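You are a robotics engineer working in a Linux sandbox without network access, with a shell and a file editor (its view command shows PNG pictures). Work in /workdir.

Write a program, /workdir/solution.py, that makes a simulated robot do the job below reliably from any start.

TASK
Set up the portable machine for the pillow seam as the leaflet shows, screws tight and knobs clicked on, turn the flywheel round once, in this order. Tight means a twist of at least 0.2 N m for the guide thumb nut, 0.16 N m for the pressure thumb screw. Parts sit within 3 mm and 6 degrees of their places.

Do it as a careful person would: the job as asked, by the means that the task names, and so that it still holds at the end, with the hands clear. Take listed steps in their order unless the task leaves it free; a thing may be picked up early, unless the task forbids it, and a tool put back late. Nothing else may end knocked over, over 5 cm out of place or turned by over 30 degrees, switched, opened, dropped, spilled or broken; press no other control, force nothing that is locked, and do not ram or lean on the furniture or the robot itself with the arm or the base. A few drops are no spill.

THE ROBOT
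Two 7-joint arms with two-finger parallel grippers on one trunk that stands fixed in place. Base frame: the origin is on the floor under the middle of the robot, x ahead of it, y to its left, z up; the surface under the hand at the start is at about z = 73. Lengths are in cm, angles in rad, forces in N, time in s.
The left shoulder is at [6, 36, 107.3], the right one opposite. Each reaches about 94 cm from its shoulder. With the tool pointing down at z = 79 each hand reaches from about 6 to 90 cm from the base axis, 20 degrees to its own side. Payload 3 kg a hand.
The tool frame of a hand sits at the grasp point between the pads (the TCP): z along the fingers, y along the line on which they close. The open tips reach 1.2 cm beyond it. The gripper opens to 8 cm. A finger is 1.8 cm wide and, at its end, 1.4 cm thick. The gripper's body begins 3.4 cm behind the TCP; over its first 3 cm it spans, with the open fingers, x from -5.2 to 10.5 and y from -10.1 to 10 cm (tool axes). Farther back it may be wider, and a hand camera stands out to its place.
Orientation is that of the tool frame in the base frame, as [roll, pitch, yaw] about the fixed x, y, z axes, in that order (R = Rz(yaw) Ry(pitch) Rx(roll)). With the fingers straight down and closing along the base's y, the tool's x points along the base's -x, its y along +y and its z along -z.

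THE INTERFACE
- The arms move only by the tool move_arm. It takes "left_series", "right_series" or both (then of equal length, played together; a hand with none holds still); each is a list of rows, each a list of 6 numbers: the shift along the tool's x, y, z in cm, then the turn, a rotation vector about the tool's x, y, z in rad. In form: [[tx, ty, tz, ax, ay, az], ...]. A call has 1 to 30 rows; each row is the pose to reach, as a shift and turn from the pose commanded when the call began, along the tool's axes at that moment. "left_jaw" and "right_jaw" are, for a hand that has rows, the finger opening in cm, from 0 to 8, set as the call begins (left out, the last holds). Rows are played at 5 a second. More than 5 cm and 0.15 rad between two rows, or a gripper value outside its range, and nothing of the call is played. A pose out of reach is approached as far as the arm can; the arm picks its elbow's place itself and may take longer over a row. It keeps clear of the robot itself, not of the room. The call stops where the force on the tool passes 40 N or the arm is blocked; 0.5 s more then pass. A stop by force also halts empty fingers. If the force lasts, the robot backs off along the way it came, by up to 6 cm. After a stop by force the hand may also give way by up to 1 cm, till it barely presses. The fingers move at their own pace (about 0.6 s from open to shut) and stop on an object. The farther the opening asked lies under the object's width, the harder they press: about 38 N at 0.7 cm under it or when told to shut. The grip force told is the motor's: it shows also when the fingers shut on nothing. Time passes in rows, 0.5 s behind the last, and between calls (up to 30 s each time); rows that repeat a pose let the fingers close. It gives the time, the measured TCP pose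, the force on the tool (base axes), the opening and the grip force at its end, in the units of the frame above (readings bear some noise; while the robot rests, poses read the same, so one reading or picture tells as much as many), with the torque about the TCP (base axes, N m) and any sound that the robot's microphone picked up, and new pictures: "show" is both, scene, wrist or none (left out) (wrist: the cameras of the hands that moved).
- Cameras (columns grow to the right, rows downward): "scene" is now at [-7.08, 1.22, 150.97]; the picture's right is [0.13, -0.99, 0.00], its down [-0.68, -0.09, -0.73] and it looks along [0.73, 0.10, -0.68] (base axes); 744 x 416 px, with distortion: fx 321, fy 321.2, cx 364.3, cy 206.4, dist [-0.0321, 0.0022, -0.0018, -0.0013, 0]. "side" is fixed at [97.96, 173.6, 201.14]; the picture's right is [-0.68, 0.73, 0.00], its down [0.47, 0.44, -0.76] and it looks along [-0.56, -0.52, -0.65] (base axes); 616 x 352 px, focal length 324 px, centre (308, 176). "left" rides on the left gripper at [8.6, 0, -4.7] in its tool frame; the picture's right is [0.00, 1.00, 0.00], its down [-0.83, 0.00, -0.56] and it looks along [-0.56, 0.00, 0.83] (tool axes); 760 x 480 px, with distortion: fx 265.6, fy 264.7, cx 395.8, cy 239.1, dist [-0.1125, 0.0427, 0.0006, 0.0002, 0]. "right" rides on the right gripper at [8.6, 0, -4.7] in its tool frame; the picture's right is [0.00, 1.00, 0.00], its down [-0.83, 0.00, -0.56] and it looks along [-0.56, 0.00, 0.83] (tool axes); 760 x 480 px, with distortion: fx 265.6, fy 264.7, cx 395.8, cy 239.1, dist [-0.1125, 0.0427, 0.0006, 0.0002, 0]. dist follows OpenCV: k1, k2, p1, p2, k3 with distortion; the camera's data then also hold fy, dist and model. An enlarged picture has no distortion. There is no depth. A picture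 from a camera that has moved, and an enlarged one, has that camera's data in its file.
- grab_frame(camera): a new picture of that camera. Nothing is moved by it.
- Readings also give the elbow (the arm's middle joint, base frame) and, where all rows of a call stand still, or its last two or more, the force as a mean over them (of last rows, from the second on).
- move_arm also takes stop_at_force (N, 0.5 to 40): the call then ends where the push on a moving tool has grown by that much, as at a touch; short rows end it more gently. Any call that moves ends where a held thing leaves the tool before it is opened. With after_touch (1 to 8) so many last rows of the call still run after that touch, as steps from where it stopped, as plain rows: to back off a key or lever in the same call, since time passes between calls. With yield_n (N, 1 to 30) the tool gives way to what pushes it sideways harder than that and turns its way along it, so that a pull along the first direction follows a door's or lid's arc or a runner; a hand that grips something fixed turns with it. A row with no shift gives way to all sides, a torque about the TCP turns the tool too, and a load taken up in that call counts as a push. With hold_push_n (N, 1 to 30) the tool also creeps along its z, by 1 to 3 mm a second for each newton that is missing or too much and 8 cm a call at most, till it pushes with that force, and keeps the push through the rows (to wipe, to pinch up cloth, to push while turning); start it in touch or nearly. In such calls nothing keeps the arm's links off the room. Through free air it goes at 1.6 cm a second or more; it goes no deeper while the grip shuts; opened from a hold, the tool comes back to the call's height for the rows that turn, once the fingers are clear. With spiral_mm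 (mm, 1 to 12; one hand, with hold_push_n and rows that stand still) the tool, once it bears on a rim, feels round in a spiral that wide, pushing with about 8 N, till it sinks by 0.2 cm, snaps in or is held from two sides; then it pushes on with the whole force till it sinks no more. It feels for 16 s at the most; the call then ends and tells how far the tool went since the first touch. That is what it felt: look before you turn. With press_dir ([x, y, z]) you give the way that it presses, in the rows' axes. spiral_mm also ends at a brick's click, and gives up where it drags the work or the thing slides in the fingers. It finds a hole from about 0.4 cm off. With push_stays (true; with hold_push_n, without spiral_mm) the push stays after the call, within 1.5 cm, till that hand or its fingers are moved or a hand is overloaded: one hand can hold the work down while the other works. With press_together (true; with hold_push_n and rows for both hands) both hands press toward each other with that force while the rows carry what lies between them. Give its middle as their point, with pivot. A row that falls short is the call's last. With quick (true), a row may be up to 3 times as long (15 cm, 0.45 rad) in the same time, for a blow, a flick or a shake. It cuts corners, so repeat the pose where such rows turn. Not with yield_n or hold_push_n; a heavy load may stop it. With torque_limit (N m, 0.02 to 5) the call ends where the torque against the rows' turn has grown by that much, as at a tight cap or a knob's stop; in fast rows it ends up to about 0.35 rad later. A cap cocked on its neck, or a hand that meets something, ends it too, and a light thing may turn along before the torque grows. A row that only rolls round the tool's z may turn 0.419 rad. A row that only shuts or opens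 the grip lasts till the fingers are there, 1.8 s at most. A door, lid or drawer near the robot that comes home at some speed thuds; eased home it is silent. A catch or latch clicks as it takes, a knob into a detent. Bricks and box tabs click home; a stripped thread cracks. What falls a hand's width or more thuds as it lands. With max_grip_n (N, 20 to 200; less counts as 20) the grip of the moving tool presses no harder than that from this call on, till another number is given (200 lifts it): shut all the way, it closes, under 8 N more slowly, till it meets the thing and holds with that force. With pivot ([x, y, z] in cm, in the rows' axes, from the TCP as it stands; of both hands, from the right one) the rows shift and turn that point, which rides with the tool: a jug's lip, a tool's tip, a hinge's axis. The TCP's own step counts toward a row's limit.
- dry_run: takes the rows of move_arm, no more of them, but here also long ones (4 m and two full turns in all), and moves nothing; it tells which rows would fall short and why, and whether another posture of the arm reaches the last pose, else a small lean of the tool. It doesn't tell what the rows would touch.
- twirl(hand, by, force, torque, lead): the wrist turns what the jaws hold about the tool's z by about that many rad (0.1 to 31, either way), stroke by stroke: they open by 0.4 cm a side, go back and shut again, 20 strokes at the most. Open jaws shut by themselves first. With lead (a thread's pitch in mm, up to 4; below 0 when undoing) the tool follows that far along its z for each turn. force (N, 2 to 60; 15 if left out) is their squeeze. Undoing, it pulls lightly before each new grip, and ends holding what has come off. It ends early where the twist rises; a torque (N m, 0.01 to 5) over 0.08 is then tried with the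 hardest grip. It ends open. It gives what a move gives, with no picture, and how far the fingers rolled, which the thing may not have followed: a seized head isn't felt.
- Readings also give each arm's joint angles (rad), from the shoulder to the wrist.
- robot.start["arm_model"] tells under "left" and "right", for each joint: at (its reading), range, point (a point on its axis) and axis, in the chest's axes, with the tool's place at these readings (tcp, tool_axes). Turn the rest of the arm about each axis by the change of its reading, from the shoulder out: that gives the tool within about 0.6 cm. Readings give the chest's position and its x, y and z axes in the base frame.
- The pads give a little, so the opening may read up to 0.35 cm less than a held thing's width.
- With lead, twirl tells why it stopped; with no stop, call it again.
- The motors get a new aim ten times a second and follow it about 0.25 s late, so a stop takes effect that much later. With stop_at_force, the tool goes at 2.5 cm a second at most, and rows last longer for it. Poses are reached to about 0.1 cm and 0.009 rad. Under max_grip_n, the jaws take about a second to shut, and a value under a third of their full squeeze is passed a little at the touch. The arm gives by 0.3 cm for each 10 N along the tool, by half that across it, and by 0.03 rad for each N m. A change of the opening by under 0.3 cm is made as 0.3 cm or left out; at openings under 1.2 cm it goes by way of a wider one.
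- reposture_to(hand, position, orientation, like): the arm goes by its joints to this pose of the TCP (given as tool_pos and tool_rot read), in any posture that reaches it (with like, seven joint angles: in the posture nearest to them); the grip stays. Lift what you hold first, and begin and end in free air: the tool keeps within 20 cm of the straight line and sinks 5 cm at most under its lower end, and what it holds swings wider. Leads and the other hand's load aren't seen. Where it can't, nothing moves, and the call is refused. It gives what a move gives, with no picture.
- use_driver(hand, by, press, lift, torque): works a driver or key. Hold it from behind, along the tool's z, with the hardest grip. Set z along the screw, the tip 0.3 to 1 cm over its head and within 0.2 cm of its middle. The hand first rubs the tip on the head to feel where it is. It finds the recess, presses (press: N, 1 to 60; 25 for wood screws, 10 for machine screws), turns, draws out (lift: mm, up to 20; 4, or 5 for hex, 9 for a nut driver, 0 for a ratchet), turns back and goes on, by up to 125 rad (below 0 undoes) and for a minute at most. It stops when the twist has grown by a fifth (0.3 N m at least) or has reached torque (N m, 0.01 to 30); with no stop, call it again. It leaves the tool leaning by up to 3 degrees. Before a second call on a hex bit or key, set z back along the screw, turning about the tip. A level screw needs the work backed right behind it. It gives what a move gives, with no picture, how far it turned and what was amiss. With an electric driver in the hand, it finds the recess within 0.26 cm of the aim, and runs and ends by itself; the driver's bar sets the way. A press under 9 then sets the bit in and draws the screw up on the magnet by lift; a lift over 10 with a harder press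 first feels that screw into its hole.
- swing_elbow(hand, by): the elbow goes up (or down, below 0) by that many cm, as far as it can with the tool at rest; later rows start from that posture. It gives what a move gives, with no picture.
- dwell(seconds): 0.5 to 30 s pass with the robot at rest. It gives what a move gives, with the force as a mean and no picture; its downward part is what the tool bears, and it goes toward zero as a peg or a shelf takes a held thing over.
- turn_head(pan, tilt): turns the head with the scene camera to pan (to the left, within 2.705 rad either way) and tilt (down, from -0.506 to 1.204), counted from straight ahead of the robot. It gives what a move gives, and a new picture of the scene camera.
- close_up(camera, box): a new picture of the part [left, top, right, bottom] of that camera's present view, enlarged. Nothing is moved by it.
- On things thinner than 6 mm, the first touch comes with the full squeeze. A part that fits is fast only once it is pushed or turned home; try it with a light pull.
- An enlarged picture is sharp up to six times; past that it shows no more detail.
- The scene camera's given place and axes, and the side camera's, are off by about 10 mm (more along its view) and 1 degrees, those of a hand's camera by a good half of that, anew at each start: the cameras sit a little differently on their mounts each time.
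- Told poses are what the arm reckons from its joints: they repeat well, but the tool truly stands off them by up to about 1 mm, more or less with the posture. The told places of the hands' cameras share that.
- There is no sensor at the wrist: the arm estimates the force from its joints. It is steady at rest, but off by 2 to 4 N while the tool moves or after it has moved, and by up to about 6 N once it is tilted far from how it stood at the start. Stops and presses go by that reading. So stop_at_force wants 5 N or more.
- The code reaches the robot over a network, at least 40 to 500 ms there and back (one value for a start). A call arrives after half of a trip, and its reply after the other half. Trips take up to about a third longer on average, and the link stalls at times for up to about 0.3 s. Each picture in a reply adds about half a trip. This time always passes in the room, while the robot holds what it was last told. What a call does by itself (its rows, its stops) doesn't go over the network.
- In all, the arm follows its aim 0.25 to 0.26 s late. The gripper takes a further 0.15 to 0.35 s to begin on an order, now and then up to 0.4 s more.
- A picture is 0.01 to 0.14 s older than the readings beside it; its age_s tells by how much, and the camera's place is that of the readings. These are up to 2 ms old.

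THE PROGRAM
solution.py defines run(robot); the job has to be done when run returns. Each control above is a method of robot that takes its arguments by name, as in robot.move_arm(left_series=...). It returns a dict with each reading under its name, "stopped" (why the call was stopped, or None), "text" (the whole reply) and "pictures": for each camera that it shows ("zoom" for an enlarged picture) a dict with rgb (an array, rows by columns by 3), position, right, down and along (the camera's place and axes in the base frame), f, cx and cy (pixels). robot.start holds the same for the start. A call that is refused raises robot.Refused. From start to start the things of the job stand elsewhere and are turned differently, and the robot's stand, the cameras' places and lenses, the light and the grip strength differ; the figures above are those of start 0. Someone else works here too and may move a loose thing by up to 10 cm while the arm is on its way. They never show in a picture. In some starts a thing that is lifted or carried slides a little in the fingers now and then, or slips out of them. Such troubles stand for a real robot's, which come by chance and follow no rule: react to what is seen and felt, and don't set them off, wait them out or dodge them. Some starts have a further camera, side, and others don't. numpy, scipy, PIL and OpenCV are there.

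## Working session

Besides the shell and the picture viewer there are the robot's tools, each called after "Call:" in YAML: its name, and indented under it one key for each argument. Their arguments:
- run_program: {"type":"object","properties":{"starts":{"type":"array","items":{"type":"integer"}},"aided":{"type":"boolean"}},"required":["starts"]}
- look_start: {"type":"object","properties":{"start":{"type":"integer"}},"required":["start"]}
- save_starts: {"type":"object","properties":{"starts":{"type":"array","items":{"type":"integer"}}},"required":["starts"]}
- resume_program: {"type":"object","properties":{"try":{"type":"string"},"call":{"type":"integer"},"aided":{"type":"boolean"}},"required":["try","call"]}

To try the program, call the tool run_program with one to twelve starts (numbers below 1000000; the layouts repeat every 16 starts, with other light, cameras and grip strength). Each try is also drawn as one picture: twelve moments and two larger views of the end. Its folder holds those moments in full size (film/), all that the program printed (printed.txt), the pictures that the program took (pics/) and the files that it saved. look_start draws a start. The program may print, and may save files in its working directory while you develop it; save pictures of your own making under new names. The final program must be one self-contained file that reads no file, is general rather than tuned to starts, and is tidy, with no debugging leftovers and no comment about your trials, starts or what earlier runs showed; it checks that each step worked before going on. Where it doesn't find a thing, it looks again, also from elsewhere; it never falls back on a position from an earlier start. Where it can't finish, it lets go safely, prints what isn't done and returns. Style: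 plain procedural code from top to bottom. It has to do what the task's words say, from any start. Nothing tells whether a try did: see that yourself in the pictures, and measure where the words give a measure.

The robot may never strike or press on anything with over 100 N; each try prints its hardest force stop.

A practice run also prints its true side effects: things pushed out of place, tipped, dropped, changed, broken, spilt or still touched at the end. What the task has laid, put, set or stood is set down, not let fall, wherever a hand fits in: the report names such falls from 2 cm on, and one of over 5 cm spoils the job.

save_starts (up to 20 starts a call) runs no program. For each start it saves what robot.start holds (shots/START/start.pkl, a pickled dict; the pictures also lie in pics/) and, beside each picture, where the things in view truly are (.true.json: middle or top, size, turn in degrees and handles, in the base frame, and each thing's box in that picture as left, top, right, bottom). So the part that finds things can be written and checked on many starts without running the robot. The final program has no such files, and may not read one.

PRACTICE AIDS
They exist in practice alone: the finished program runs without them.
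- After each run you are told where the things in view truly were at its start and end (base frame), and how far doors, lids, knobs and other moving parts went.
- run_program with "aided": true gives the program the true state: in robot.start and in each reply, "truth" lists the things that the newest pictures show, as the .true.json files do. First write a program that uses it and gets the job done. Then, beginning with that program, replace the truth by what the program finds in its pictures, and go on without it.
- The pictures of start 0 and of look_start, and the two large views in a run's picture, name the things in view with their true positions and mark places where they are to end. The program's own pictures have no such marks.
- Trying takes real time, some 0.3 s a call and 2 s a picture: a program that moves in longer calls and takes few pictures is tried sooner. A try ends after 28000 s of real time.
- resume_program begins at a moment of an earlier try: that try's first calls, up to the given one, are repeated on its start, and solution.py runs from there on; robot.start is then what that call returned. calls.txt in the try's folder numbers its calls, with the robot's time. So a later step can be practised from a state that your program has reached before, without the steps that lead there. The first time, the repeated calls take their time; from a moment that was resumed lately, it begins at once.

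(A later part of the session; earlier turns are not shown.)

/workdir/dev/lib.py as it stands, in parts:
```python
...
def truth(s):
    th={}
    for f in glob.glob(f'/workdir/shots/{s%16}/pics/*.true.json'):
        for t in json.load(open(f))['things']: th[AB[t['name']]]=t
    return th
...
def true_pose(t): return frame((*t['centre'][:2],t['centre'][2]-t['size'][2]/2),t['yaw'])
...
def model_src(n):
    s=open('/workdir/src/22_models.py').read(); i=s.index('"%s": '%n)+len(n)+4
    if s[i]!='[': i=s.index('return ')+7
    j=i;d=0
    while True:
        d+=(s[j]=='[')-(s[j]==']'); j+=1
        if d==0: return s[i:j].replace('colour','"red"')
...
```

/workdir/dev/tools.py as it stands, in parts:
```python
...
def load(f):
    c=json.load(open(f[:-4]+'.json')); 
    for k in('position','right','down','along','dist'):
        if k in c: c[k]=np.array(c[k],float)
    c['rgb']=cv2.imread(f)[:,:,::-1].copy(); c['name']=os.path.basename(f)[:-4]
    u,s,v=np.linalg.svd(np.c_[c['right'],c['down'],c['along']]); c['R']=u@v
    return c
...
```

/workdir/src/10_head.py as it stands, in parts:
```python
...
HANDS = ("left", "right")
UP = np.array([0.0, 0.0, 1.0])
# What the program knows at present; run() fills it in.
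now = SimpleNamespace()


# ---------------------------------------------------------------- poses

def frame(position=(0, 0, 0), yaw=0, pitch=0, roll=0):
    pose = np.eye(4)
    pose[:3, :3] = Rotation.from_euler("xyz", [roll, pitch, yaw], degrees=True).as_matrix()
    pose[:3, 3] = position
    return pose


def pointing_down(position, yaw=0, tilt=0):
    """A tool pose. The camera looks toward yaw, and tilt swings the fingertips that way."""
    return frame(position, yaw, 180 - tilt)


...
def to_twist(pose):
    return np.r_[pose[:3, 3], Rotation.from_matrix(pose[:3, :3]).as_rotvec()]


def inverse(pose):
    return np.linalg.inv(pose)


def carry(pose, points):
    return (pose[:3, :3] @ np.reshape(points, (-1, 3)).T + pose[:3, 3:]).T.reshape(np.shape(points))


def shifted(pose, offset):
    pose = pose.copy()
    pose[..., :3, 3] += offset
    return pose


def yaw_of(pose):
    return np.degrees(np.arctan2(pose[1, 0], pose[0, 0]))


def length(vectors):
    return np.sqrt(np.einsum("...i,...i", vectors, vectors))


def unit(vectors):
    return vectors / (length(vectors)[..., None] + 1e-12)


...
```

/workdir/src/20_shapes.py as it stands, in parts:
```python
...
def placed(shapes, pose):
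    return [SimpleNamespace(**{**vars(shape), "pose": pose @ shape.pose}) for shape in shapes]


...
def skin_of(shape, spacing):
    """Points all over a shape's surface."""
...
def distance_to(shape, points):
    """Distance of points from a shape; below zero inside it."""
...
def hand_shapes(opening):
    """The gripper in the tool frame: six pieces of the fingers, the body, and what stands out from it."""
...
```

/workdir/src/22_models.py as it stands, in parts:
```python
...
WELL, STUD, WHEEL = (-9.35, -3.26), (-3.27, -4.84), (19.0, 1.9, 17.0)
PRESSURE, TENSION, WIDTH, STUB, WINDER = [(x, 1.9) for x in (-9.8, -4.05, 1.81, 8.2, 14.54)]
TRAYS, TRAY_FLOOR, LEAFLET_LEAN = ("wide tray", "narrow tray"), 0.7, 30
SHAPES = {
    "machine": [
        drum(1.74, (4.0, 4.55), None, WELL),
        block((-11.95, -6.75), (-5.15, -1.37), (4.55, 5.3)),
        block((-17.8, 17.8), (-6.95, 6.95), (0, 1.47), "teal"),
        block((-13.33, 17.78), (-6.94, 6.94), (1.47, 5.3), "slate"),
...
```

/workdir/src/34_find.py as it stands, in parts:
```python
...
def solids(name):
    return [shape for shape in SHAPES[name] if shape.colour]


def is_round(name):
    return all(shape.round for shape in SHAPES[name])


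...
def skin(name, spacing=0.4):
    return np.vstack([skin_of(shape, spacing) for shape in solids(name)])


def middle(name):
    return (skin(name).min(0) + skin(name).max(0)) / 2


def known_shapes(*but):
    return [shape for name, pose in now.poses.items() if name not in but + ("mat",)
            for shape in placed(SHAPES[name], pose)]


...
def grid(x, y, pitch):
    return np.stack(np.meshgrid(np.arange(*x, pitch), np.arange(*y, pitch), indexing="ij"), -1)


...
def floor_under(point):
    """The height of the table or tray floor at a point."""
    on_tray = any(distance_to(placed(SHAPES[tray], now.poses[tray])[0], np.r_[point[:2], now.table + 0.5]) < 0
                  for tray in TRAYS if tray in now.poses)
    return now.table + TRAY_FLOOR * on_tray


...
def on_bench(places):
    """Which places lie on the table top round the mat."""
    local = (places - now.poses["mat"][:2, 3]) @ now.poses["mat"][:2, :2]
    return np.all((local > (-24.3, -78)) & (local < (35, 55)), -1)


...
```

```bash
cd /workdir; cat > src/24_steps.py <<'E'
def step(seat, width, tips, tilts=(0,), at=(0, 0), rise=1.2, away=(0, 0, 0), push=0, facing=90):
    """How a part is held and fitted.

    seat: its foot on the machine. width: across the grip. at: the spot between the fingers. tips: heights of the
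    fingertips over its foot, the best first. tilts: leans of the hand that fit in at the seat. rise: the height over
    the seat at which it clears what it goes on. away: whence it is brought there. push: the force that sends it home.
    """
    return SimpleNamespace(**locals())


FRONT = (0, -5, 1)
STEPS = {
    "case": step((*WELL, 3.95), 3.4, (0.8,), (34,), rise=1.7, away=FRONT),
    "bobbin": step((*WELL, 4.1), 2.04, (0.6,), (34,), rise=1.55, away=FRONT),
    "plate": step((-9.34, -1.55, 5.3), 5.6, (-0.1, 0.08), (28, 34, 22), (0, -3.0), 0.75, (0, -6, 0)),
    "cover": step((*WELL, 5.3), 2.14, (0.75,), (34,), rise=0.85, away=FRONT),
    "guide": step((-4.85, -2.64, 5.3), 4.45, (0.15,), (22, 30), (0.92, -2.2), 2.95, FRONT),
    "nut": step((*STUD, 6.8), 2.56, (0.3,), (28,), rise=1.45, away=FRONT),
    "extension": step((-15.6, 0, 1.5), 4.26, (2.9,), (18, 26), (0, -2.5), 4.2, (-2, -4, 0)),
    "width knob": step((*WIDTH, 20.5), 3.16, (0.25,), (0, 15), push=28),
    "tension knob": step((*TENSION, 20.5), 3.16, (0.25,), (0, 15), push=28),
    "screw": step((*PRESSURE, 21.0), 2.56, (0.35,), rise=1.0),
    "spare bobbin": step((*WINDER, 20.83), 2.04, (0.1,), (0, 15), rise=2.0),
    "pin": step((*STUB, 20.5), 2.36, (0.15,), (50, 65, 80, -80)),
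    "felt": step((*STUB, 21.7), 3.18, (-0.4, 0.08), (30, -35), rise=6.1),
    "spool": step((*STUB, 22.08), 2.6, (2.9,), (0, 15), rise=5.7),
    "cap": step((*STUB, 26.46), 2.92, (0.2,), (0, 15), rise=1.3),
}
GRIPS = {**STEPS, "machine": step(None, 6.18, (17.1,), (0,), (4.5, 1.9), facing=0)}
SLACK = 1.2        # how much wider than a part the fingers open
TRAVEL = 34        # the hands cross the table at this height


E
cat > src/40_arm.py <<'E'
# ---------------------------------------------------------------- what the arms can reach

def read_arm(start, hand):
    model, chest = start["arm_model"][hand], frame(start["chest position"])
    chest[:3, :3] = np.transpose(start["chest axes"])
    low, high = np.transpose(model["range"])
    low[3] = 0.5    # the elbow is straight there
    return SimpleNamespace(at=np.array(model["at"]), low=low, high=high, tool=tool(hand),
                           points=carry(chest, model["point"]), axes=unit(model["axis"] @ chest[:3, :3].T))


def arm_frames(hand, angles):
    """For rows of joint angles: the tool's poses, and the joints' points and axes."""
    arm, chain, points, axes = now.arms[hand], np.tile(np.eye(4), (len(angles), 1, 1)), [], []
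    for point, axis, angle in zip(arm.points, arm.axes, (angles - arm.at).T):
        points.append(chain[:, :3, :3] @ point + chain[:, :3, 3])
        axes.append(chain[:, :3, :3] @ axis)
        chain[:, :3, :3] = chain[:, :3, :3] @ Rotation.from_rotvec(angle[:, None] * axis).as_matrix()
        chain[:, :3, 3] = points[-1] - chain[:, :3, :3] @ point
    return chain @ arm.tool, np.stack(points, 1), np.stack(axes, 1)


def solve_arm(hand, goals, angles, rounds, ease=0.0):
    """Joint angles for the goals, and how far they stay from the limits (below zero if a goal is missed).

    With ease, the elbow also moves up and away from the limits.
    """
    arm = now.arms[hand]
    for count in range(rounds):
        tools, points, axes = arm_frames(hand, angles)
        miss = np.c_[(goals[:, :3, 3] - tools[:, :3, 3]) / 50,
                     Rotation.from_matrix(goals[:, :3, :3] @ tools[:, :3, :3].swapaxes(1, 2)).as_rotvec()]
        effect = np.concatenate([np.cross(axes, tools[:, None, :3, 3] - points) / 50, axes], 2).swapaxes(1, 2)
        wish = np.clip(angles, arm.low + 0.4, arm.high - 0.4) - angles - angles * (0, 0, 0.15, 0, 0.15, 0, 0)
        wish = wish[..., None] * ease * (count < rounds - 4)
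        change = wish + effect.swapaxes(1, 2) @ np.linalg.solve(effect @ effect.swapaxes(1, 2) + 1e-4 * np.eye(6),
                                                                miss[..., None] - effect @ wish)
        change = change[..., 0] / np.maximum(1, abs(change).max(1) / 0.4)
        angles = np.clip(angles + change, arm.low, arm.high)
    return angles, np.where(length(miss) < 0.005, np.minimum(angles - arm.low, arm.high - angles).min(1), -1)


def postures_for(hand, goals):
    """The easiest posture for each goal."""
    arm, found = now.arms[hand], []
    for wrist in np.linspace(arm.low[6], arm.high[6], 7)[1::2]:
        found.append(solve_arm(hand, goals, np.tile([0.3, 0.4, 0, 1.8, 0, 1.0, wrist], (len(goals), 1)), 30, 0.8))
    angles, margins = map(np.array, zip(*found))
    best = np.argmax(np.minimum(margins, 0.3) - 0.1 * abs(angles[..., 4]), 0)
    return angles[best, np.arange(len(goals))]


def obstacles(*but):
    return [shape for shape in known_shapes(*but) if shape.colour]


def standing(shapes):
    """Those that stand out over the trays' floors."""
    return [shape for shape in shapes if shape.pose[2, 3] + shape.half[2] > now.table + 0.9 or shape.half[0] < 9]


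def clearance(points, shapes, enough=3.0):
    """For each set of points, how near it comes to the shapes."""
    gaps, centres = np.full(len(points), enough), points.mean(1)
    radii = length(points - centres[:, None]).max(1)
    for shape in shapes:
        near = distance_to(shape, centres) - radii < np.where(gaps > 0, gaps, -np.inf)
        if near.any():
            gaps[near] = np.minimum(gaps[near], distance_to(shape, points[near]).min(1))
    return gaps


def carry_all(poses, points):
    return points @ poses[:, :3, :3].swapaxes(1, 2) + poses[:, None, :3, 3]


def hand_room(poses, opening, shapes):
    """How much room the fingers and the rest of the hand have at each pose."""
    fingers = carry_all(poses, np.vstack([skin_of(shape, 0.45) for shape in hand_shapes(opening)[:6]]))
    body = carry_all(poses, np.vstack([skin_of(shape, 1.1) for shape in hand_shapes(opening)[6:]]))
    grounded = np.minimum(clearance(fingers, shapes), fingers[..., 2].min(1) - now.table) < -0.2
    return (np.where(grounded, -1, clearance(fingers + 0.25 * UP, standing(shapes))),
            np.minimum(clearance(body, shapes), body[..., 2].min(1) - now.table))


def forearm_room(hand, angles, shapes):
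    _, points, axes = arm_frames(hand, angles)
    elbow, wrist, flange, sideways = points[:, 3], points[:, 5], points[:, 6], 6.5 * axes[:, 5]
    balls = np.stack([flange, *(wrist + part * (elbow - wrist) + side * sideways * (1 - part)
                                for part in (0, 0.15, 0.3, 0.5, 0.75) for side in (-1, 0, 1))], 1)
    return np.minimum(clearance(balls, shapes, 10.0), balls[..., 2].min(1) - now.table) - 6


def rate_paths(paths, opening, shapes, hands=HANDS):
    """Rates ways out from a place. paths[i] lists tool poses from that place to the travel height.

    Yields the hand, the path's number, its merit and the posture at its top, for those that can be followed.
    """
    fingers, body = np.full((2, len(paths)), 3.0)
    for poses in paths.swapaxes(0, 1):
        free = (fingers > 0) & (body > 0.1)
        if free.any():
            fingers[free], body[free] = np.minimum((fingers[free], body[free]), hand_room(poses[free], opening, shapes))
    numbers = np.flatnonzero((fingers > 0) & (body > 0.1))
    for hand in hands if len(numbers) else ():
        angles, margin, room = postures_for(hand, paths[numbers, 0]), 0.4, 3.0
        for poses in paths[numbers].swapaxes(0, 1):
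            angles, margins = solve_arm(hand, poses, angles, 5)
            margin, room = np.minimum(margin, margins), np.minimum(room, forearm_room(hand, angles, shapes))
        for i in np.flatnonzero((margin > 0.1) & (room > 0.3)):
            merit = 3 * min(fingers[numbers[i]], 0.6) + 1.5 * np.sqrt(body[numbers[i]]) + 0.3 * room[i] + 6 * margin[i]
            yield hand, numbers[i], merit - 0.2 * abs(angles[i, [2, 4, 6]]).sum(), angles[i]


E
cat > src/42_plan.py <<'E'
# ---------------------------------------------------------------- planning

def seat_of(name):
    return now.poses["machine"] @ frame(STEPS[name].seat)


def equal_turns(name):
    """The turns about its upright after which a part can be held in the same way."""
    return range(0, 360, 15) if is_round(name) else (0, 180) if name in ("cover", "extension") else (0,)


def grip_on(name, tilt, tip, flip=0):
    """The tool's pose in the part's frame."""
    grip, lean = GRIPS[name], np.radians(tilt)
    pose = pointing_down((*grip.at, tip + 1.2 * np.cos(lean) + 0.65 * abs(np.sin(lean))), grip.facing + flip, tilt)
    return shifted(pose, (0, -0.45 * np.sign(tilt) * (abs(tilt) > 40), 0))


def seating_grips(name):
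    return [grip_on(name, tilt, tip) for tip in GRIPS[name].tips for tilt in GRIPS[name].tilts]


def carrying_grips(name):
    tilts = (0, 15, 30, -20) + (50, -50, 75, -75, 99, -99) * bool(now.poses[name][2, 2] < 0.7 or name == "pin")
    flips = (0, 180) if len(equal_turns(name)) == 1 else (0,)
    return [grip_on(name, tilt, GRIPS[name].tips[-1], flip) for tilt in tilts for flip in flips]


def way_out(pose, *offsets):
    """Tool poses from a place by way of the offsets and then straight up to the travel height."""
    path = [pose] + [shifted(pose, offset) for offset in offsets]
    climb = max(now.table + TRAVEL - path[-1][2, 3], 5)
    return path + [shifted(path[-1], part * climb * UP) for part in (0.15, 0.35, 0.65, 1)]


def approaches(name, pose, grips, offsets=(), hands=HANDS):
    """The best way for each hand and grip to a part at this pose: {(hand, number of the grip): approach}."""
    tools = [(number, pose @ frame(yaw=turn) @ grip) for number, grip in enumerate(grips) for turn in equal_turns(name)]
    tools = [(number, at) for number, at in tools if at[2, 2] < 0 and abs(at[2, 1]) < 0.2]
    paths, best = np.reshape([way_out(at, *offsets) for _, at in tools], (-1, len(offsets) + 5, 4, 4)), {}
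    for hand, i, merit, posture in rate_paths(paths, GRIPS[name].width + SLACK, obstacles(name), hands):
        key, merit = (hand, tools[i][0]), merit - 0.4 * tools[i][0] - 4 * abs(paths[i, 0, 2, 1])
        if key not in best or merit > best[key].merit:
            best[key] = SimpleNamespace(hand=hand, part=pose, tool=paths[i, 0], top=paths[i, -1], posture=posture,
                                        merit=merit)
    return best


def seat_approaches(name, grips, hands=HANDS):
    lifted = STEPS[name].rise * UP
    return approaches(name, seat_of(name), grips, (lifted, lifted + now.poses["machine"][:3, :3] @ STEPS[name].away), hands)


def best_pair(takes, puts):
    """The merit, take and put of the best transfer that keeps to one hand and one grip."""
    pairs = [(takes[key].merit + puts[key].merit, takes[key], puts[key]) for key in takes if key in puts]
    return max(pairs, key=lambda pair: pair[0], default=None)


def free_spots(name):
    """Places on the table or the trays where there is room for a part, the handiest first."""
    places = grid((40, 85), (-45, 70), 3.0).reshape(-1, 2)
    radius = length(skin(name) - middle(name)).max()
    places = places[on_bench(places - (radius + 3, 0)) & on_bench(places + (0, radius + 3))]
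    spots = np.array([(*place, floor_under(place)) for place in places])
    room = clearance(spots[:, None] + 0.3 * UP, standing(obstacles(name)), 12.0) - radius
    here = (now.poses[name][:2, 3] + now.poses["machine"][:2, 3] + (50, 0)) / 3
    chosen = []
    for i in np.argsort(length(places - here) - 3 * np.minimum(room, 6)):
        if room[i] > 1.5 and all(length(spots[i] - spot) > 7 for spot in chosen):
            chosen.append(spots[i])
    return chosen


def resting_poses(name, spot):
    """Ways to lay a part down at a spot."""
    leans = (0, PIN_LEAN) if name == "pin" else (0,)
    for lean in leans:
        lying = frame(pitch=lean) @ frame(-middle(name))
        lift = -carry(lying, skin(name))[:, 2].min()
        for turn in (0,) if is_round(name) and not lean else (0, 45, -45, 90, -90, 135, -135, 180):
            yield frame(spot + lift * UP, yaw_of(now.poses["machine"]) + turn) @ lying


def plan_transfer(name):
    """How to take a part, and where to lay it down for a new grip if no hand can bring it to its seat at once."""
    grips, other_grips = seating_grips(name), carrying_grips(name)
    seats = seat_approaches(name, grips)
    direct = best_pair(approaches(name, now.poses[name], grips), seats)
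    if direct:
        return direct[1], None
    takes, found = approaches(name, now.poses[name], other_grips), []
    for spot in free_spots(name)[:16] if takes and seats else ():
        for pose in resting_poses(name, spot):
            second = best_pair(approaches(name, pose, grips, hands={hand for hand, _ in seats}), seats)
            first = second and best_pair(takes, approaches(name, pose, other_grips, hands={hand for hand, _ in takes}))
            if first:
                found.append((first[0] + second[0], *first[1:]))
        if len(found) >= 4:
            break
    if not found:
        raise Setback(f"no hand can bring the {name} to its place")
    return max(found, key=lambda entry: entry[0])[1:]


def machine_places():
    """Free places for the machine with its front toward the robot, the handiest first."""
    poses = np.array([frame((x, y, now.table), yaw) for x in range(56, 75, 2) for y in range(-16, 30, 2)
                      for yaw in (-90, -80, -70, -60, -100)])
    foot = carry_all(poses, skin_of(SHAPES["machine"][2], 1.5))
    loose = [shape for name in STEPS if name in now.poses for shape in placed(solids(name), now.poses[name])]
    cost = (0.5 * abs(poses[:, 0, 3] - 63) + 0.15 * abs(poses[:, 1, 3]) + 0.08 * abs(np.array([*map(yaw_of, poses)]) + 90)
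            + 25 / (1 + np.maximum(clearance(foot, loose, 12.0), 0)))
    free = (clearance(foot, obstacles("machine")) > 1.5) & on_bench(foot[..., :2] - (3, 0)).all(1)
    return poses[free][np.argsort(cost[free])]


def plan_machine_move():
    """How to take the machine by its arm, and its poses on the way to a good place, lifted as little as may be."""
    first, shapes = now.poses["machine"], obstacles("machine")
    hull = np.vstack([skin_of(shape, 1.2) for shape in solids("machine")[:6]])
    grips = [grip_on("machine", tilt, GRIPS["machine"].tips[0], flip) for tilt in (0, 12, -12) for flip in (0, 180)]
    takes = sorted(approaches("machine", first, grips).values(), key=lambda take: -take.merit)
    handle = frame((*GRIPS["machine"].at, 0))
    for last, lift in product(machine_places()[:40:3], (2, 3.2, 4.5, 7, 9.5)):
        start, end = (first @ handle)[:3, 3], (last @ handle)[:3, 3]
        least = yaw_of(inverse(first) @ last)
        for turn in (least, least - np.copysign(360, least))[:1 + (abs(least) > 120)]:
            path = np.array([frame(start + part * (end - start) + lift * UP, yaw_of(first) + part * turn) @ inverse(handle)
                             for part in np.linspace(0, 1, 25)])
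            if clearance(carry_all(path, hull), shapes).min() < 1.4:
                continue
            for take in takes:
                angles, margin = take.posture[None], 1.0
                for pose in [first, *path, last, shifted(last, 12 * UP)]:
                    angles, margins = solve_arm(take.hand, (pose @ inverse(first) @ take.tool)[None], angles, 5)
                    margin = min(margin, margins[0])
                if margin > 0.2:
                    return take, path, last
    raise Setback("there is no room to turn the machine")


E
python3 - <<'E'
s=open('/workdir/src/10_head.py').read()
s=s.replace('''now = SimpleNamespace()
''','''now = SimpleNamespace()


class Setback(Exception):
    """A step did not go as planned."""
''')
open('/workdir/src/10_head.py','w').write(s)
s=open('/workdir/src/22_models.py').read()
s=s.replace('LEAFLET_LEAN = ("wide tray", "narrow tray"), 0.7, 30','LEAFLET_LEAN, PIN_LEAN = ("wide tray", "narrow tray"), 0.7, 30, 99')
open('/workdir/src/22_models.py','w').write(s)
E
cat >> dev/lib.py <<'E'
def fake_world(s):
    global tool
    st=pickle.load(open('shots/%d/start.pkl'%s,'rb')); T=truth(s); now.table=73.; now.readings=st
    def tool(hand):
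        r,p,y=np.degrees(st[hand+'_tool_rot']); return frame(st[hand+'_tool_pos'],y,p,r)
    now.arms={h:read_arm(st,h) for h in HANDS}
    f=np.array(T['felt']['centre'][:2]); f=np.round((f-(66.8,-13.5))/5)*5+(66.8,-13.5); M=frame((*(f+(.7,41)),73))
    now.poses={'mat':M,'wide tray':M@frame((-4.6,21,0)),'narrow tray':M@frame((-4.6,-45,0)),'basket':M@frame((14,44.7,0)),'leaflet':M@frame((20,-43,0))}
    for n,t in T.items():
        now.poses[n]=true_pose(t)
        if n=='pin' and t['tilt']>45: now.poses[n]=frame(t['centre'],s*67,99)@frame(-middle(n))
    if os.path.exists('dev/poses%d.pkl'%s): now.poses['leaflet']=pickle.load(open('dev/poses%d.pkl'%s,'rb'))['leaflet']
def descr(a):
    T=a.tool; y=np.degrees(np.arctan2(-T[0,1],T[1,1])); t=np.degrees(np.arctan2(-T[2,0],-T[2,2]))
    return '%s(%.0f,%.0f) y%.0f t%.0f m%.1f'%(a.hand[0],T[0,3],T[1,3],y,t,a.merit)
E
cat > dev/t_plan.py <<'E'
exec(open('dev/lib.py').read())
for s in map(int,sys.argv[1:]):
    fake_world(s); t=time.time()
    take,path,last=plan_machine_move(); print('start',s,'mat',now.poses['mat'][:2,3],descr(take),'lift',path[0,2,3]-73,last[:2,3],'%.0f'%yaw_of(last),'%.0fs'%(time.time()-t)); now.poses['machine']=last
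    for n in STEPS:
        t=time.time()
        try:
            a,b=plan_transfer(n); print('  %-12s'%n,descr(a),'-> STAGE '+descr(b) if b else '','%.0fs'%(time.time()-t))
        except Setback as e: print('  FAIL',n,len(seat_approaches(n,seating_grips(n))),len(approaches(n,now.poses[n],carrying_grips(n))))
        now.poses[n]=seat_of(n)
E
python3 dev/t_plan.py 0 9
```

```text
start 0 mat [67.5 27.5] l(67,30) y1 t0 m7.7 lift 2.0 [72. 16.] -60 0s
  FAIL case 0 4
  FAIL bobbin 0 4
  FAIL plate 0 7
  cover        l(52,55) y0 t34 m5.3  0s
  FAIL guide 0 0
  nut          l(46,42) y-178 t28 m5.3  0s
  FAIL extension 0 4
  width knob   r(76,-17) y9 t0 m7.7 -> STAGE r(49,6) y45 t0 m7.7 2s
  tension knob l(66,-2) y35 t0 m7.1  0s
  screw        r(83,-22) y-7 t15 m7.2 -> STAGE r(52,0) y45 t15 m7.2 1s
  spare bobbin l(55,-19) y-95 t15 m6.9  0s
  pin          r(61,-22) y-0 t-0 m2.7 -> STAGE r(59,-1) y30 t-0 m4.5 2s
  felt         r(67,-14) y75 t-35 m6.9  1s
  spool        l(53,-24) y-51 t15 m7.3  0s
  cap          l(52,-15) y-46 t0 m7.7  0s
start 9 mat [77.5 17.5] l(72,10) y171 t0 m7.1 lift 3.200000000000003 [68.  8.] -80 0s
  FAIL case 0 4
  FAIL bobbin 0 4
  FAIL plate 0 8
  cover        l(61,44) y1 t0 m7.2 -> STAGE l(67,36) y55 t0 m7.5 2s
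  FAIL guide 0 0
  nut          l(66,44) y-44 t28 m6.5  0s
  FAIL extension 0 4
  FAIL width knob 4 0
  tension knob r(59,-13) y25 t15 m7.3  0s
  screw        r(84,-26) y45 t15 m7.0 -> STAGE r(58,-12) y25 t15 m7.3 2s
  spare bobbin r(62,-32) y-0 t0 m7.1  0s
  pin          r(76,-27) y63 t19 m4.8  0s
  felt         r(77,-24) y-90 t-35 m6.2  1s
  spool        r(69,-32) y-0 t0 m7.7  0s
  FAIL cap 4 0
```

```bash
cd /workdir; cat > src/24_steps.py <<'E'
def step(seat, width, tips, tilts=(0,), at=(0, 0), rise=1.2, away=(0, 0, 0), sinks=0.0, push=0, facing=90, other=None):
    """How a part is held and fitted.

    seat: its foot on the machine. width: across the grip. tips: heights of the fingertips over its foot, the best
    first. tilts: leans of the hand that fit in at the seat. at: the spot between the fingers. rise: the height over
    the seat at which it clears what it goes on. away: whence it is brought there. sinks: how far it slides home by
    itself once the fingers have met the machine. push: the force that sends it home. facing: the hand's yaw on it.
    other: width, at and facing of a further grip, for moving it about.
    """
    return SimpleNamespace(**locals())


FRONT = (0, -5, 1)
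STEPS = {
    "case": step((*WELL, 3.95), 3.4, (0.8,), (34,), rise=1.7, away=FRONT, sinks=0.55),
    "bobbin": step((*WELL, 4.1), 2.04, (0.6,), (34,), rise=1.55, away=FRONT, sinks=0.6),
    "plate": step((-9.34, -1.55, 5.3), 5.6, (-0.1, 0.08), (28, 34, 22), (0, -3.0), 0.75, (0, -6, 0), 0.1),
    "cover": step((*WELL, 5.3), 2.14, (0.75,), (34,), rise=0.85, away=FRONT, other=(3.9, (0, 0), 0)),
    "guide": step((-4.85, -2.64, 5.3), 4.45, (0.15,), (22, 30), (0.92, -2.2), 2.95, FRONT, other=(2.72, (1.0, -2.2), 0)),
    "nut": step((*STUD, 6.8), 2.56, (0.3,), (28,), rise=1.45, away=FRONT),
    "extension": step((-15.6, 0, 1.5), 4.26, (2.9,), (18, 26), (0, -2.5), 4.2, (-2, -4, 0), 0.9),
    "width knob": step((*WIDTH, 20.5), 3.16, (0.25,), (0, 15), push=28),
    "tension knob": step((*TENSION, 20.5), 3.16, (0.25,), (0, 15), push=28),
    "screw": step((*PRESSURE, 21.0), 2.56, (0.35,), rise=1.0),
    "spare bobbin": step((*WINDER, 20.83), 2.04, (0.1,), (0, 15), rise=2.0),
    "pin": step((*STUB, 20.5), 2.36, (0.15,), (50, 65, 80, -80)),
    "felt": step((*STUB, 21.7), 3.18, (-0.4, 0.08), (30, -35), rise=6.1),
    "spool": step((*STUB, 22.08), 2.6, (2.9,), (0, 15), rise=5.7),
    "cap": step((*STUB, 26.46), 2.92, (0.2,), (0, 15), rise=1.3),
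}
HANDLE = step(None, 6.18, (17.1,), (0, 12, -12), (4.5, 1.9), facing=0)    # the machine is carried by its arm
SLACK = 1.2     # how much wider than a part the fingers open
TRAVEL = 34     # the hands cross the table at this height


E
python3 - <<'E'
s=open('/workdir/src/24_steps.py').read().replace(', other=(3.9, (0, 0), 0))',')')
open('/workdir/src/24_steps.py','w').write(s)
s=open('/workdir/src/42_plan.py').read()
i=s.index('def grip_on'); j=s.index('def way_out')
s=s[:i]+'''def make_grip(width, at, facing, tilt, tip):
    """The tool's pose in the part's frame, and the part's width there."""
    lean = np.radians(tilt)
    pose = pointing_down((*at, tip + 1.2 * np.cos(lean) + 0.65 * abs(np.sin(lean))), facing, tilt)
    return shifted(pose, (0, -0.45 * np.sign(tilt) * (abs(tilt) > 40), 0)), width


def seating_grips(name):
    way = STEPS[name]
    return [make_grip(way.width, way.at, way.facing, tilt, tip) for tip in way.tips for tilt in way.tilts]


def carrying_grips(name):
    way = STEPS[name]
    tilts = (0, 15, 30, -20) + (50, -50, 75, -75, 99, -99) * bool(now.poses[name][2, 2] < 0.7 or name == "pin")
    flips = (0, 180) if len(equal_turns(name)) == 1 else (0,)
    return [make_grip(width, at, facing + flip, tilt, way.tips[-1]) for tilt in tilts for flip in flips
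            for width, at, facing in filter(None, [(way.width, way.at, way.facing), way.other])]


'''+s[j:]
i=s.index('def approaches'); j=s.index('def best_pair')
s=s[:i]+'''def approaches(name, pose, grips, offsets=(), hands=HANDS):
    """The best way for each hand and grip to a part at this pose: {(hand, number of the grip): approach}."""
    best = {}
    for width in {width for _, width in grips}:
        tools = [(number, pose @ frame(yaw=turn) @ grip[0]) for number, grip in enumerate(grips) if grip[1] == width
                 for turn in equal_turns(name)]
        tools = [(number, at) for number, at in tools if at[2, 2] < 0 and abs(at[2, 1]) < 0.2]
        paths = np.reshape([way_out(at, *offsets) for _, at in tools], (-1, len(offsets) + 5, 4, 4))
        for hand, i, merit, posture in rate_paths(paths, width + SLACK, obstacles(name), hands):
            key, merit = (hand, tools[i][0]), merit - 1.5 * tools[i][0] / len(grips) - 4 * abs(paths[i, 0, 2, 1])
            if key not in best or merit > best[key].merit:
                best[key] = SimpleNamespace(hand=hand, part=pose, tool=paths[i, 0], top=paths[i, -1], width=width,
                                            posture=posture, merit=merit)
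    return best


def seat_approaches(name, grips, hands=HANDS):
    way = STEPS[name]
    lifted = (way.rise - way.sinks) * UP
    return approaches(name, shifted(seat_of(name), way.sinks * UP), grips,
                      (lifted, lifted + now.poses["machine"][:3, :3] @ way.away), hands)


'''+s[j:]
i=s.index('def machine_places'); j=s.index('    for last, lift in product')
s=s[:i]+'''def machine_places():
    """Places for the machine, its front toward the robot, from which every part can be fitted; the handiest first."""
    poses = np.array([frame((x, y, now.table), yaw) for x in range(56, 75, 2) for y in range(-16, 30)
                      for yaw in (-90, -80, -70, -60, -100)])
    foot = carry_all(poses, skin_of(SHAPES["machine"][2], 1.5))
    poses = poses[(clearance(foot, obstacles("machine")) > 1.2) & on_bench(foot[..., :2] - (3, 0)).all(1)]
    loose = [name for name in STEPS if name in now.poses]
    over = carry_all(inverse(poses), np.array([now.poses[name][:3, 3] + 12 * UP for name in loose]))
    gaps = np.min([distance_to(shape, over) for shape in solids("machine")], 0)
    cost = (0.4 * abs(poses[:, 0, 3] - 64) + 0.1 * abs(poses[:, 1, 3]) + 0.1 * abs(np.array([*map(yaw_of, poses)]) + 90)
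            + 0.05 * np.sum(np.maximum(14 - gaps, 0) ** 2, 1))
    first, tried = now.poses["machine"], []
    for i in np.argsort(cost):
        if all(length(to_twist(inverse(poses[i]) @ other) * (1, 1, 1, 15, 15, 15)) > 3 for other in tried):
            tried.append(poses[i])
            now.poses["machine"] = poses[i]
            handy = (all(approaches(name, now.poses[name], carrying_grips(name)) for name in compress(loose, gaps[i] < 30))
                     and all(seat_approaches(name, seating_grips(name)) for name in ("case", "extension", "screw")))
            now.poses["machine"] = first
            if handy:
                yield poses[i]


def plan_machine_move():
    """How to take the machine by its arm, and its poses on the way to a good place, lifted as little as may be."""
    first, shapes, handle = now.poses["machine"], obstacles("machine"), frame((*HANDLE.at, 0))
    hull = np.vstack([skin_of(shape, 1.2) for shape in solids("machine")[:6]])
    grips = [make_grip(HANDLE.width, HANDLE.at, flip, tilt, HANDLE.tips[0]) for tilt in HANDLE.tilts for flip in (0, 180)]
    takes = sorted(approaches("machine", first, grips).values(), key=lambda take: -take.merit)
'''+s[j:]
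s=s.replace("for last, lift in product(machine_places()[:40:3], (2, 3.2, 4.5, 7, 9.5)):","for last, lift in ((last, lift) for last in machine_places() for lift in (2, 3.2, 4.5, 7, 9.5)):")
open('/workdir/src/42_plan.py','w').write(s)
E
cat > dev/t_plan.py <<'E'
exec(open('dev/lib.py').read())
for s in map(int,sys.argv[1:]):
    fake_world(s); t=time.time()
    take,path,last=plan_machine_move(); print('start',s,'mat',now.poses['mat'][:2,3],descr(take),'lift %.1f'%(path[0,2,3]-73),last[:2,3],'%.0f'%yaw_of(last),'%.0fs'%(time.time()-t)); now.poses['machine']=last
    for n in STEPS:
        t=time.time()
        try:
            a,b=plan_transfer(n)
            if b or a.merit<5: print('  %-12s'%n,descr(a),'-> '+descr(b) if b else '','%.0fs'%(time.time()-t))
        except Setback as e: print('  FAIL',n,len(seat_approaches(n,seating_grips(n))),len(approaches(n,now.poses[n],carrying_grips(n))))
        now.poses[n]=seat_of(n)
E
python3 dev/t_plan.py 0 1 2 3 4 5 6 7 >/tmp/o1 & python3 dev/t_plan.py 8 9 10 11 12 13 14 15 > /tmp/o2; wait; cat /tmp/o1 /tmp/o2
```

```text
start 0 mat [67.5 27.5] l(67,30) y1 t0 m7.7 lift 3.2 [66. 17.] -60 4s
  FAIL plate 0 7
  FAIL guide 0 1
  FAIL extension 0 4
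  screw        r(83,-22) y-7 t15 m7.2 -> r(49,-3) y45 t15 m7.2 1s
  pin          r(61,-22) y-0 t-0 m4.7 -> r(53,-1) y30 t-0 m6.5 2sTraceback (most recent call last):
  File "/workdir/dev/t_plan.py", line 4, in <module>
    take,path,last=plan_machine_move(); print('start',s,'mat',now.poses['mat'][:2,3],descr(take),'lift %.1f'%(path[0,2,3]-73),last[:2,3],'%.0f'%yaw_of(last),'%.0fs'%(time.time()-t)); now.poses['machine']=last
                   ~~~~~~~~~~~~~~~~~^^
  File "/workdir/src/42_plan.py", line 158, in plan_machine_move
    raise Setback("there is no room to turn the machine")
Setback: there is no room to turn the machine
Traceback (most recent call last):
  File "/workdir/dev/t_plan.py", line 4, in <module>
    take,path,last=plan_machine_move(); print('start',s,'mat',now.poses['mat'][:2,3],descr(take),'lift %.1f'%(path[0,2,3]-73),last[:2,3],'%.0f'%yaw_of(last),'%.0fs'%(time.time()-t)); now.poses['machine']=last
                   ~~~~~~~~~~~~~~~~~^^
  File "/workdir/src/42_plan.py", line 158, in plan_machine_move
    raise Setback("there is no room to turn the machine")
Setback: there is no room to turn the machine
```

```bash
cd /workdir; cat >> dev/lib.py <<'E'
def why(name,T,width,offsets=(),hands=HANDS):
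    path=np.array(way_out(T,*offsets)); sh=obstacles(name); print(' room',np.round(hand_room(path,width+SLACK,sh),2).tolist())
    for h in hands:
        q=postures_for(h,path[:1]); print('  ',h,q[0].round(2),end=' ')
        for p in path:
            q,m=solve_arm(h,p[None],q,5); print('%.2f/%.1f'%(m[0],forearm_room(h,q,sh)[0]),end=' ')
        print()
E
cat > dev/t9.py <<'E'
exec(open('dev/lib.py').read())
fake_world(0); now.poses['machine']=frame((66,17,73),-60)
for n in('case','bobbin','plate','cover','guide','nut','extension'):
    w=STEPS[n]; lifted=(w.rise-w.sinks)*UP
    if n in('plate','guide','extension'):
      for g,wd in seating_grips(n)[:3]:
        print(n); why(n,shifted(seat_of(n),w.sinks*UP)@g,wd,(lifted,lifted+now.poses['machine'][:3,:3]@w.away),['left'])
    now.poses[n]=seat_of(n)
fake_world(1); now.poses['machine']=frame((64,-2,73),-90)
for n in STEPS: print(n,len(approaches(n, now.poses[n], carrying_grips(n))),len(seat_approaches(n,seating_grips(n))),end='; ')
E
python3 dev/t9.py
```

```text
plate
 room [[-0.13, -0.02, 2.78, 3.0, 3.0, 3.0, 3.0], [0.9, 0.9, 3.0, 3.0, 3.0, 3.0, 3.0]]
   left [ 1.13  0.65 -0.75  2.45  0.04 -0.06  1.03] 0.52/2.1 0.53/2.1 0.47/4.0 0.44/4.0 0.42/4.0 0.44/4.0 0.29/4.0 
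plate
 room [[-0.18, -0.03, 2.82, 3.0, 3.0, 3.0, 3.0], [1.6, 1.6, 3.0, 3.0, 3.0, 3.0, 3.0]]
   left [ 1.26  0.75 -0.87  2.46 -0.08 -0.13  1.23] 0.44/3.0 0.45/3.0 0.46/4.0 0.42/4.0 0.40/4.0 0.41/4.0 0.29/4.0 
plate
 room [[-0.14, 0.01, 2.76, 3.0, 3.0, 3.0, 3.0], [0.24, 0.24, 3.0, 3.0, 3.0, 3.0, 3.0]]
   left [ 0.96  0.56 -0.62  2.42 -0.05  0.03  1.02] 0.60/1.1 0.61/1.1 0.49/4.0 0.47/4.0 0.45/4.0 0.40/4.0 0.18/4.0 
guide
 room [[-1.0, 2.02, 3.0, 3.0, 3.0, 3.0, 3.0], [0.75, 0.53, 3.0, 3.0, 3.0, 3.0, 3.0]]
   left [ 0.95  0.6  -0.57  2.28 -0.12  0.13  1.14] 0.71/1.4 0.73/1.4 0.63/4.0 0.62/4.0 0.63/4.0 0.68/4.0 0.61/4.0 
guide
 room [[-1.0, 1.98, 3.0, 3.0, 3.0, 3.0, 3.0], [1.52, 1.42, 3.0, 3.0, 3.0, 3.0, 3.0]]
   left [ 1.19  0.72 -0.76  2.32 -0.03  0.03  1.18] 0.61/2.7 0.66/2.7 0.60/4.0 0.58/4.0 0.58/4.0 0.60/4.0 0.41/4.0 
extension
 room [[-0.19, 0.61, 3.0, 3.0, 3.0, 3.0, 3.0], [0.72, 0.38, 3.0, 3.0, 3.0, 3.0, 3.0]]
   left [ 0.72  0.47 -0.51  2.5  -0.04  0.    0.84] 0.54/-0.5 0.52/-0.5 0.38/3.9 0.36/4.0 0.36/4.0 0.37/4.0 0.26/4.0 
extension
 room [[-0.16, 0.7, 3.0, 3.0, 3.0, 3.0, 3.0], [1.09, 0.93, 3.0, 3.0, 3.0, 3.0, 3.0]]
   left [ 0.95  0.57 -0.67  2.54  0.1  -0.14  0.83] 0.43/0.6 0.47/0.6 0.34/4.0 0.32/4.0 0.31/4.0 0.33/4.0 0.35/4.0 
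case 7 2; bobbin 4 2; plate 10 0; cover 3 2; guide 0 4; nut 4 2; extension 4 1; width knob 0 4; tension knob 0 4; screw 2 2; spare bobbin 4 3; pin 4 6; felt 4 8; spool 4 4; cap 4 4; 
```

```bash
cd /workdir; python3 - <<'E'
def sub(f,*pairs):
    s=open(f).read()
    for a,b in zip(pairs[::2],pairs[1::2]):
        assert a in s,a
        s=s.replace(a,b)
    open(f,'w').write(s)
open('dev/sub.py','w').write('''def sub(f,*pairs):
    import glob; f=glob.glob('/workdir/src/'+f+'*')[0] if '/' not in f else f
    s=open(f).read()
    for a,b in zip(pairs[::2],pairs[1::2]):
        assert a in s,a
        s=s.replace(a,b)
    open(f,'w').write(s)
def redef(f,name,text):
    import glob,re; f=glob.glob('/workdir/src/'+f+'*')[0]; s=open(f).read()
    i=s.index('def '+name+'('); m=re.search(r'\\n\\n\\n',s[i:]+'\\n\\n\\n'); j=i+m.end()
    open(f,'w').write(s[:i]+(text.strip('\\n')+'\\n\\n\\n' if text else '')+s[j:])
''')
sub('src/24_steps.py','(28, 34, 22), (0, -3.0)','(34, 31), (0, -1.9)','2.95, FRONT, other','2.95, FRONT, 0.35, other','(18, 26)','(20, 28)')
sub('src/40_arm.py','''points[:, 3], points[:, 5], points[:, 6], 6.5 * axes[:, 5]
    balls = np.stack([flange, *(wrist + part * (elbow - wrist) + side * sideways * (1 - part)
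                                for part in (0, 0.15, 0.3, 0.5, 0.75) for side in (-1, 0, 1))], 1)''','''points[:, 3], points[:, 5], points[:, 6], (7 if hand == "right" else -7) * axes[:, 5]
    balls = np.stack([flange, *(wrist + part * (elbow - wrist) + side * inward * (1 - part)
                                for part in (0, 0.15, 0.3, 0.5, 0.75) for side in (0, 1))], 1)''','flange, sideways','flange, inward','now.table) - 6','now.table) - 5.5')
E
cat > dev/t9.py <<'E'
exec(open('dev/lib.py').read())
for s in (1,8):
    fake_world(s); del now.poses['machine']
    for n in STEPS: print(n,len(approaches(n, now.poses[n], carrying_grips(n))),end='; ')
    print()
fake_world(1); del now.poses['machine']
for g,w in carrying_grips('guide')[4:12]: why('guide',now.poses['guide']@g,w,(),['left'])
E
python3 dev/t9.py
```

```text
case 7; bobbin 4; plate 9; cover 3; guide 2; nut 4; extension 4; width knob 3; tension knob 5; screw 2; spare bobbin 4; pin 4; felt 4; spool 4; cap 4; 
case 7; bobbin 5; plate 8; cover 3; guide 6; nut 4; extension 4; width knob 3; tension knob 4; screw 4; spare bobbin 4; pin 0; felt 4; spool 4; cap 4; 
 room [[-1.0, 3.0, 3.0, 3.0, 3.0], [-0.05, 3.0, 3.0, 3.0, 3.0]]
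   left [ 0.07  1.43  0.16  0.62  0.1   1.   -1.22] 0.12/4.5 0.30/4.5 0.38/4.5 0.32/4.5 -1.00/4.5 
 room [[0.79, 3.0, 3.0, 3.0, 3.0], [1.26, 3.0, 3.0, 3.0, 3.0]]
   left [ 0.11  1.66 -0.21  0.5   0.57  1.51  2.08] -1.00/-13.6 -1.00/-9.4 -1.00/-5.3 -1.00/4.5 -1.00/4.5 
 room [[-1.0, 3.0, 3.0, 3.0, 3.0], [3.0, 3.0, 3.0, 3.0, 3.0]]
   left [ 0.22  1.73 -0.22  0.5   0.02  1.7   2.08] -1.00/-1.8 -1.00/-13.8 -1.00/-8.6 -1.00/-2.3 -1.00/-0.1 
 room [[0.99, 3.0, 3.0, 3.0, 3.0], [0.88, 3.0, 3.0, 3.0, 3.0]]
   left [ 0.26  1.26 -0.11  0.96 -0.04  0.7   0.58] 0.46/4.4 0.55/4.5 0.61/4.5 0.59/4.5 0.38/4.5 
 room [[-1.0, 3.0, 3.0, 3.0, 3.0], [-0.16, 0.94, 3.0, 3.0, 3.0]]
   left [-0.08  1.34  0.36  0.88  0.21  0.79 -1.42] 0.38/3.1 0.49/4.5 0.57/4.5 0.57/4.5 0.38/4.5 
 room [[0.6, 3.0, 3.0, 3.0, 3.0], [0.54, 3.0, 3.0, 3.0, 3.0]]
   left [0.5  1.71 2.86 0.83 2.77 2.55 2.08] -1.00/4.5 -1.00/4.5 -1.00/4.5 -1.00/4.5 -1.00/4.5 
 room [[-1.0, 3.0, 3.0, 3.0, 3.0], [0.54, 3.0, 3.0, 3.0, 3.0]]
   left [-0.39  1.73  0.83  0.5   1.65  2.94  2.08] -1.00/4.5 -1.00/4.5 -1.00/4.5 -1.00/4.5 -1.00/4.5 
 room [[0.78, 3.0, 3.0, 3.0, 3.0], [-0.16, 3.0, 3.0, 3.0, 3.0]]
   left [ 0.41  1.21 -0.31  1.21 -0.08  0.32  0.75] 0.52/3.4 0.64/4.5 0.77/4.5 0.88/4.5 0.79/4.5 
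```

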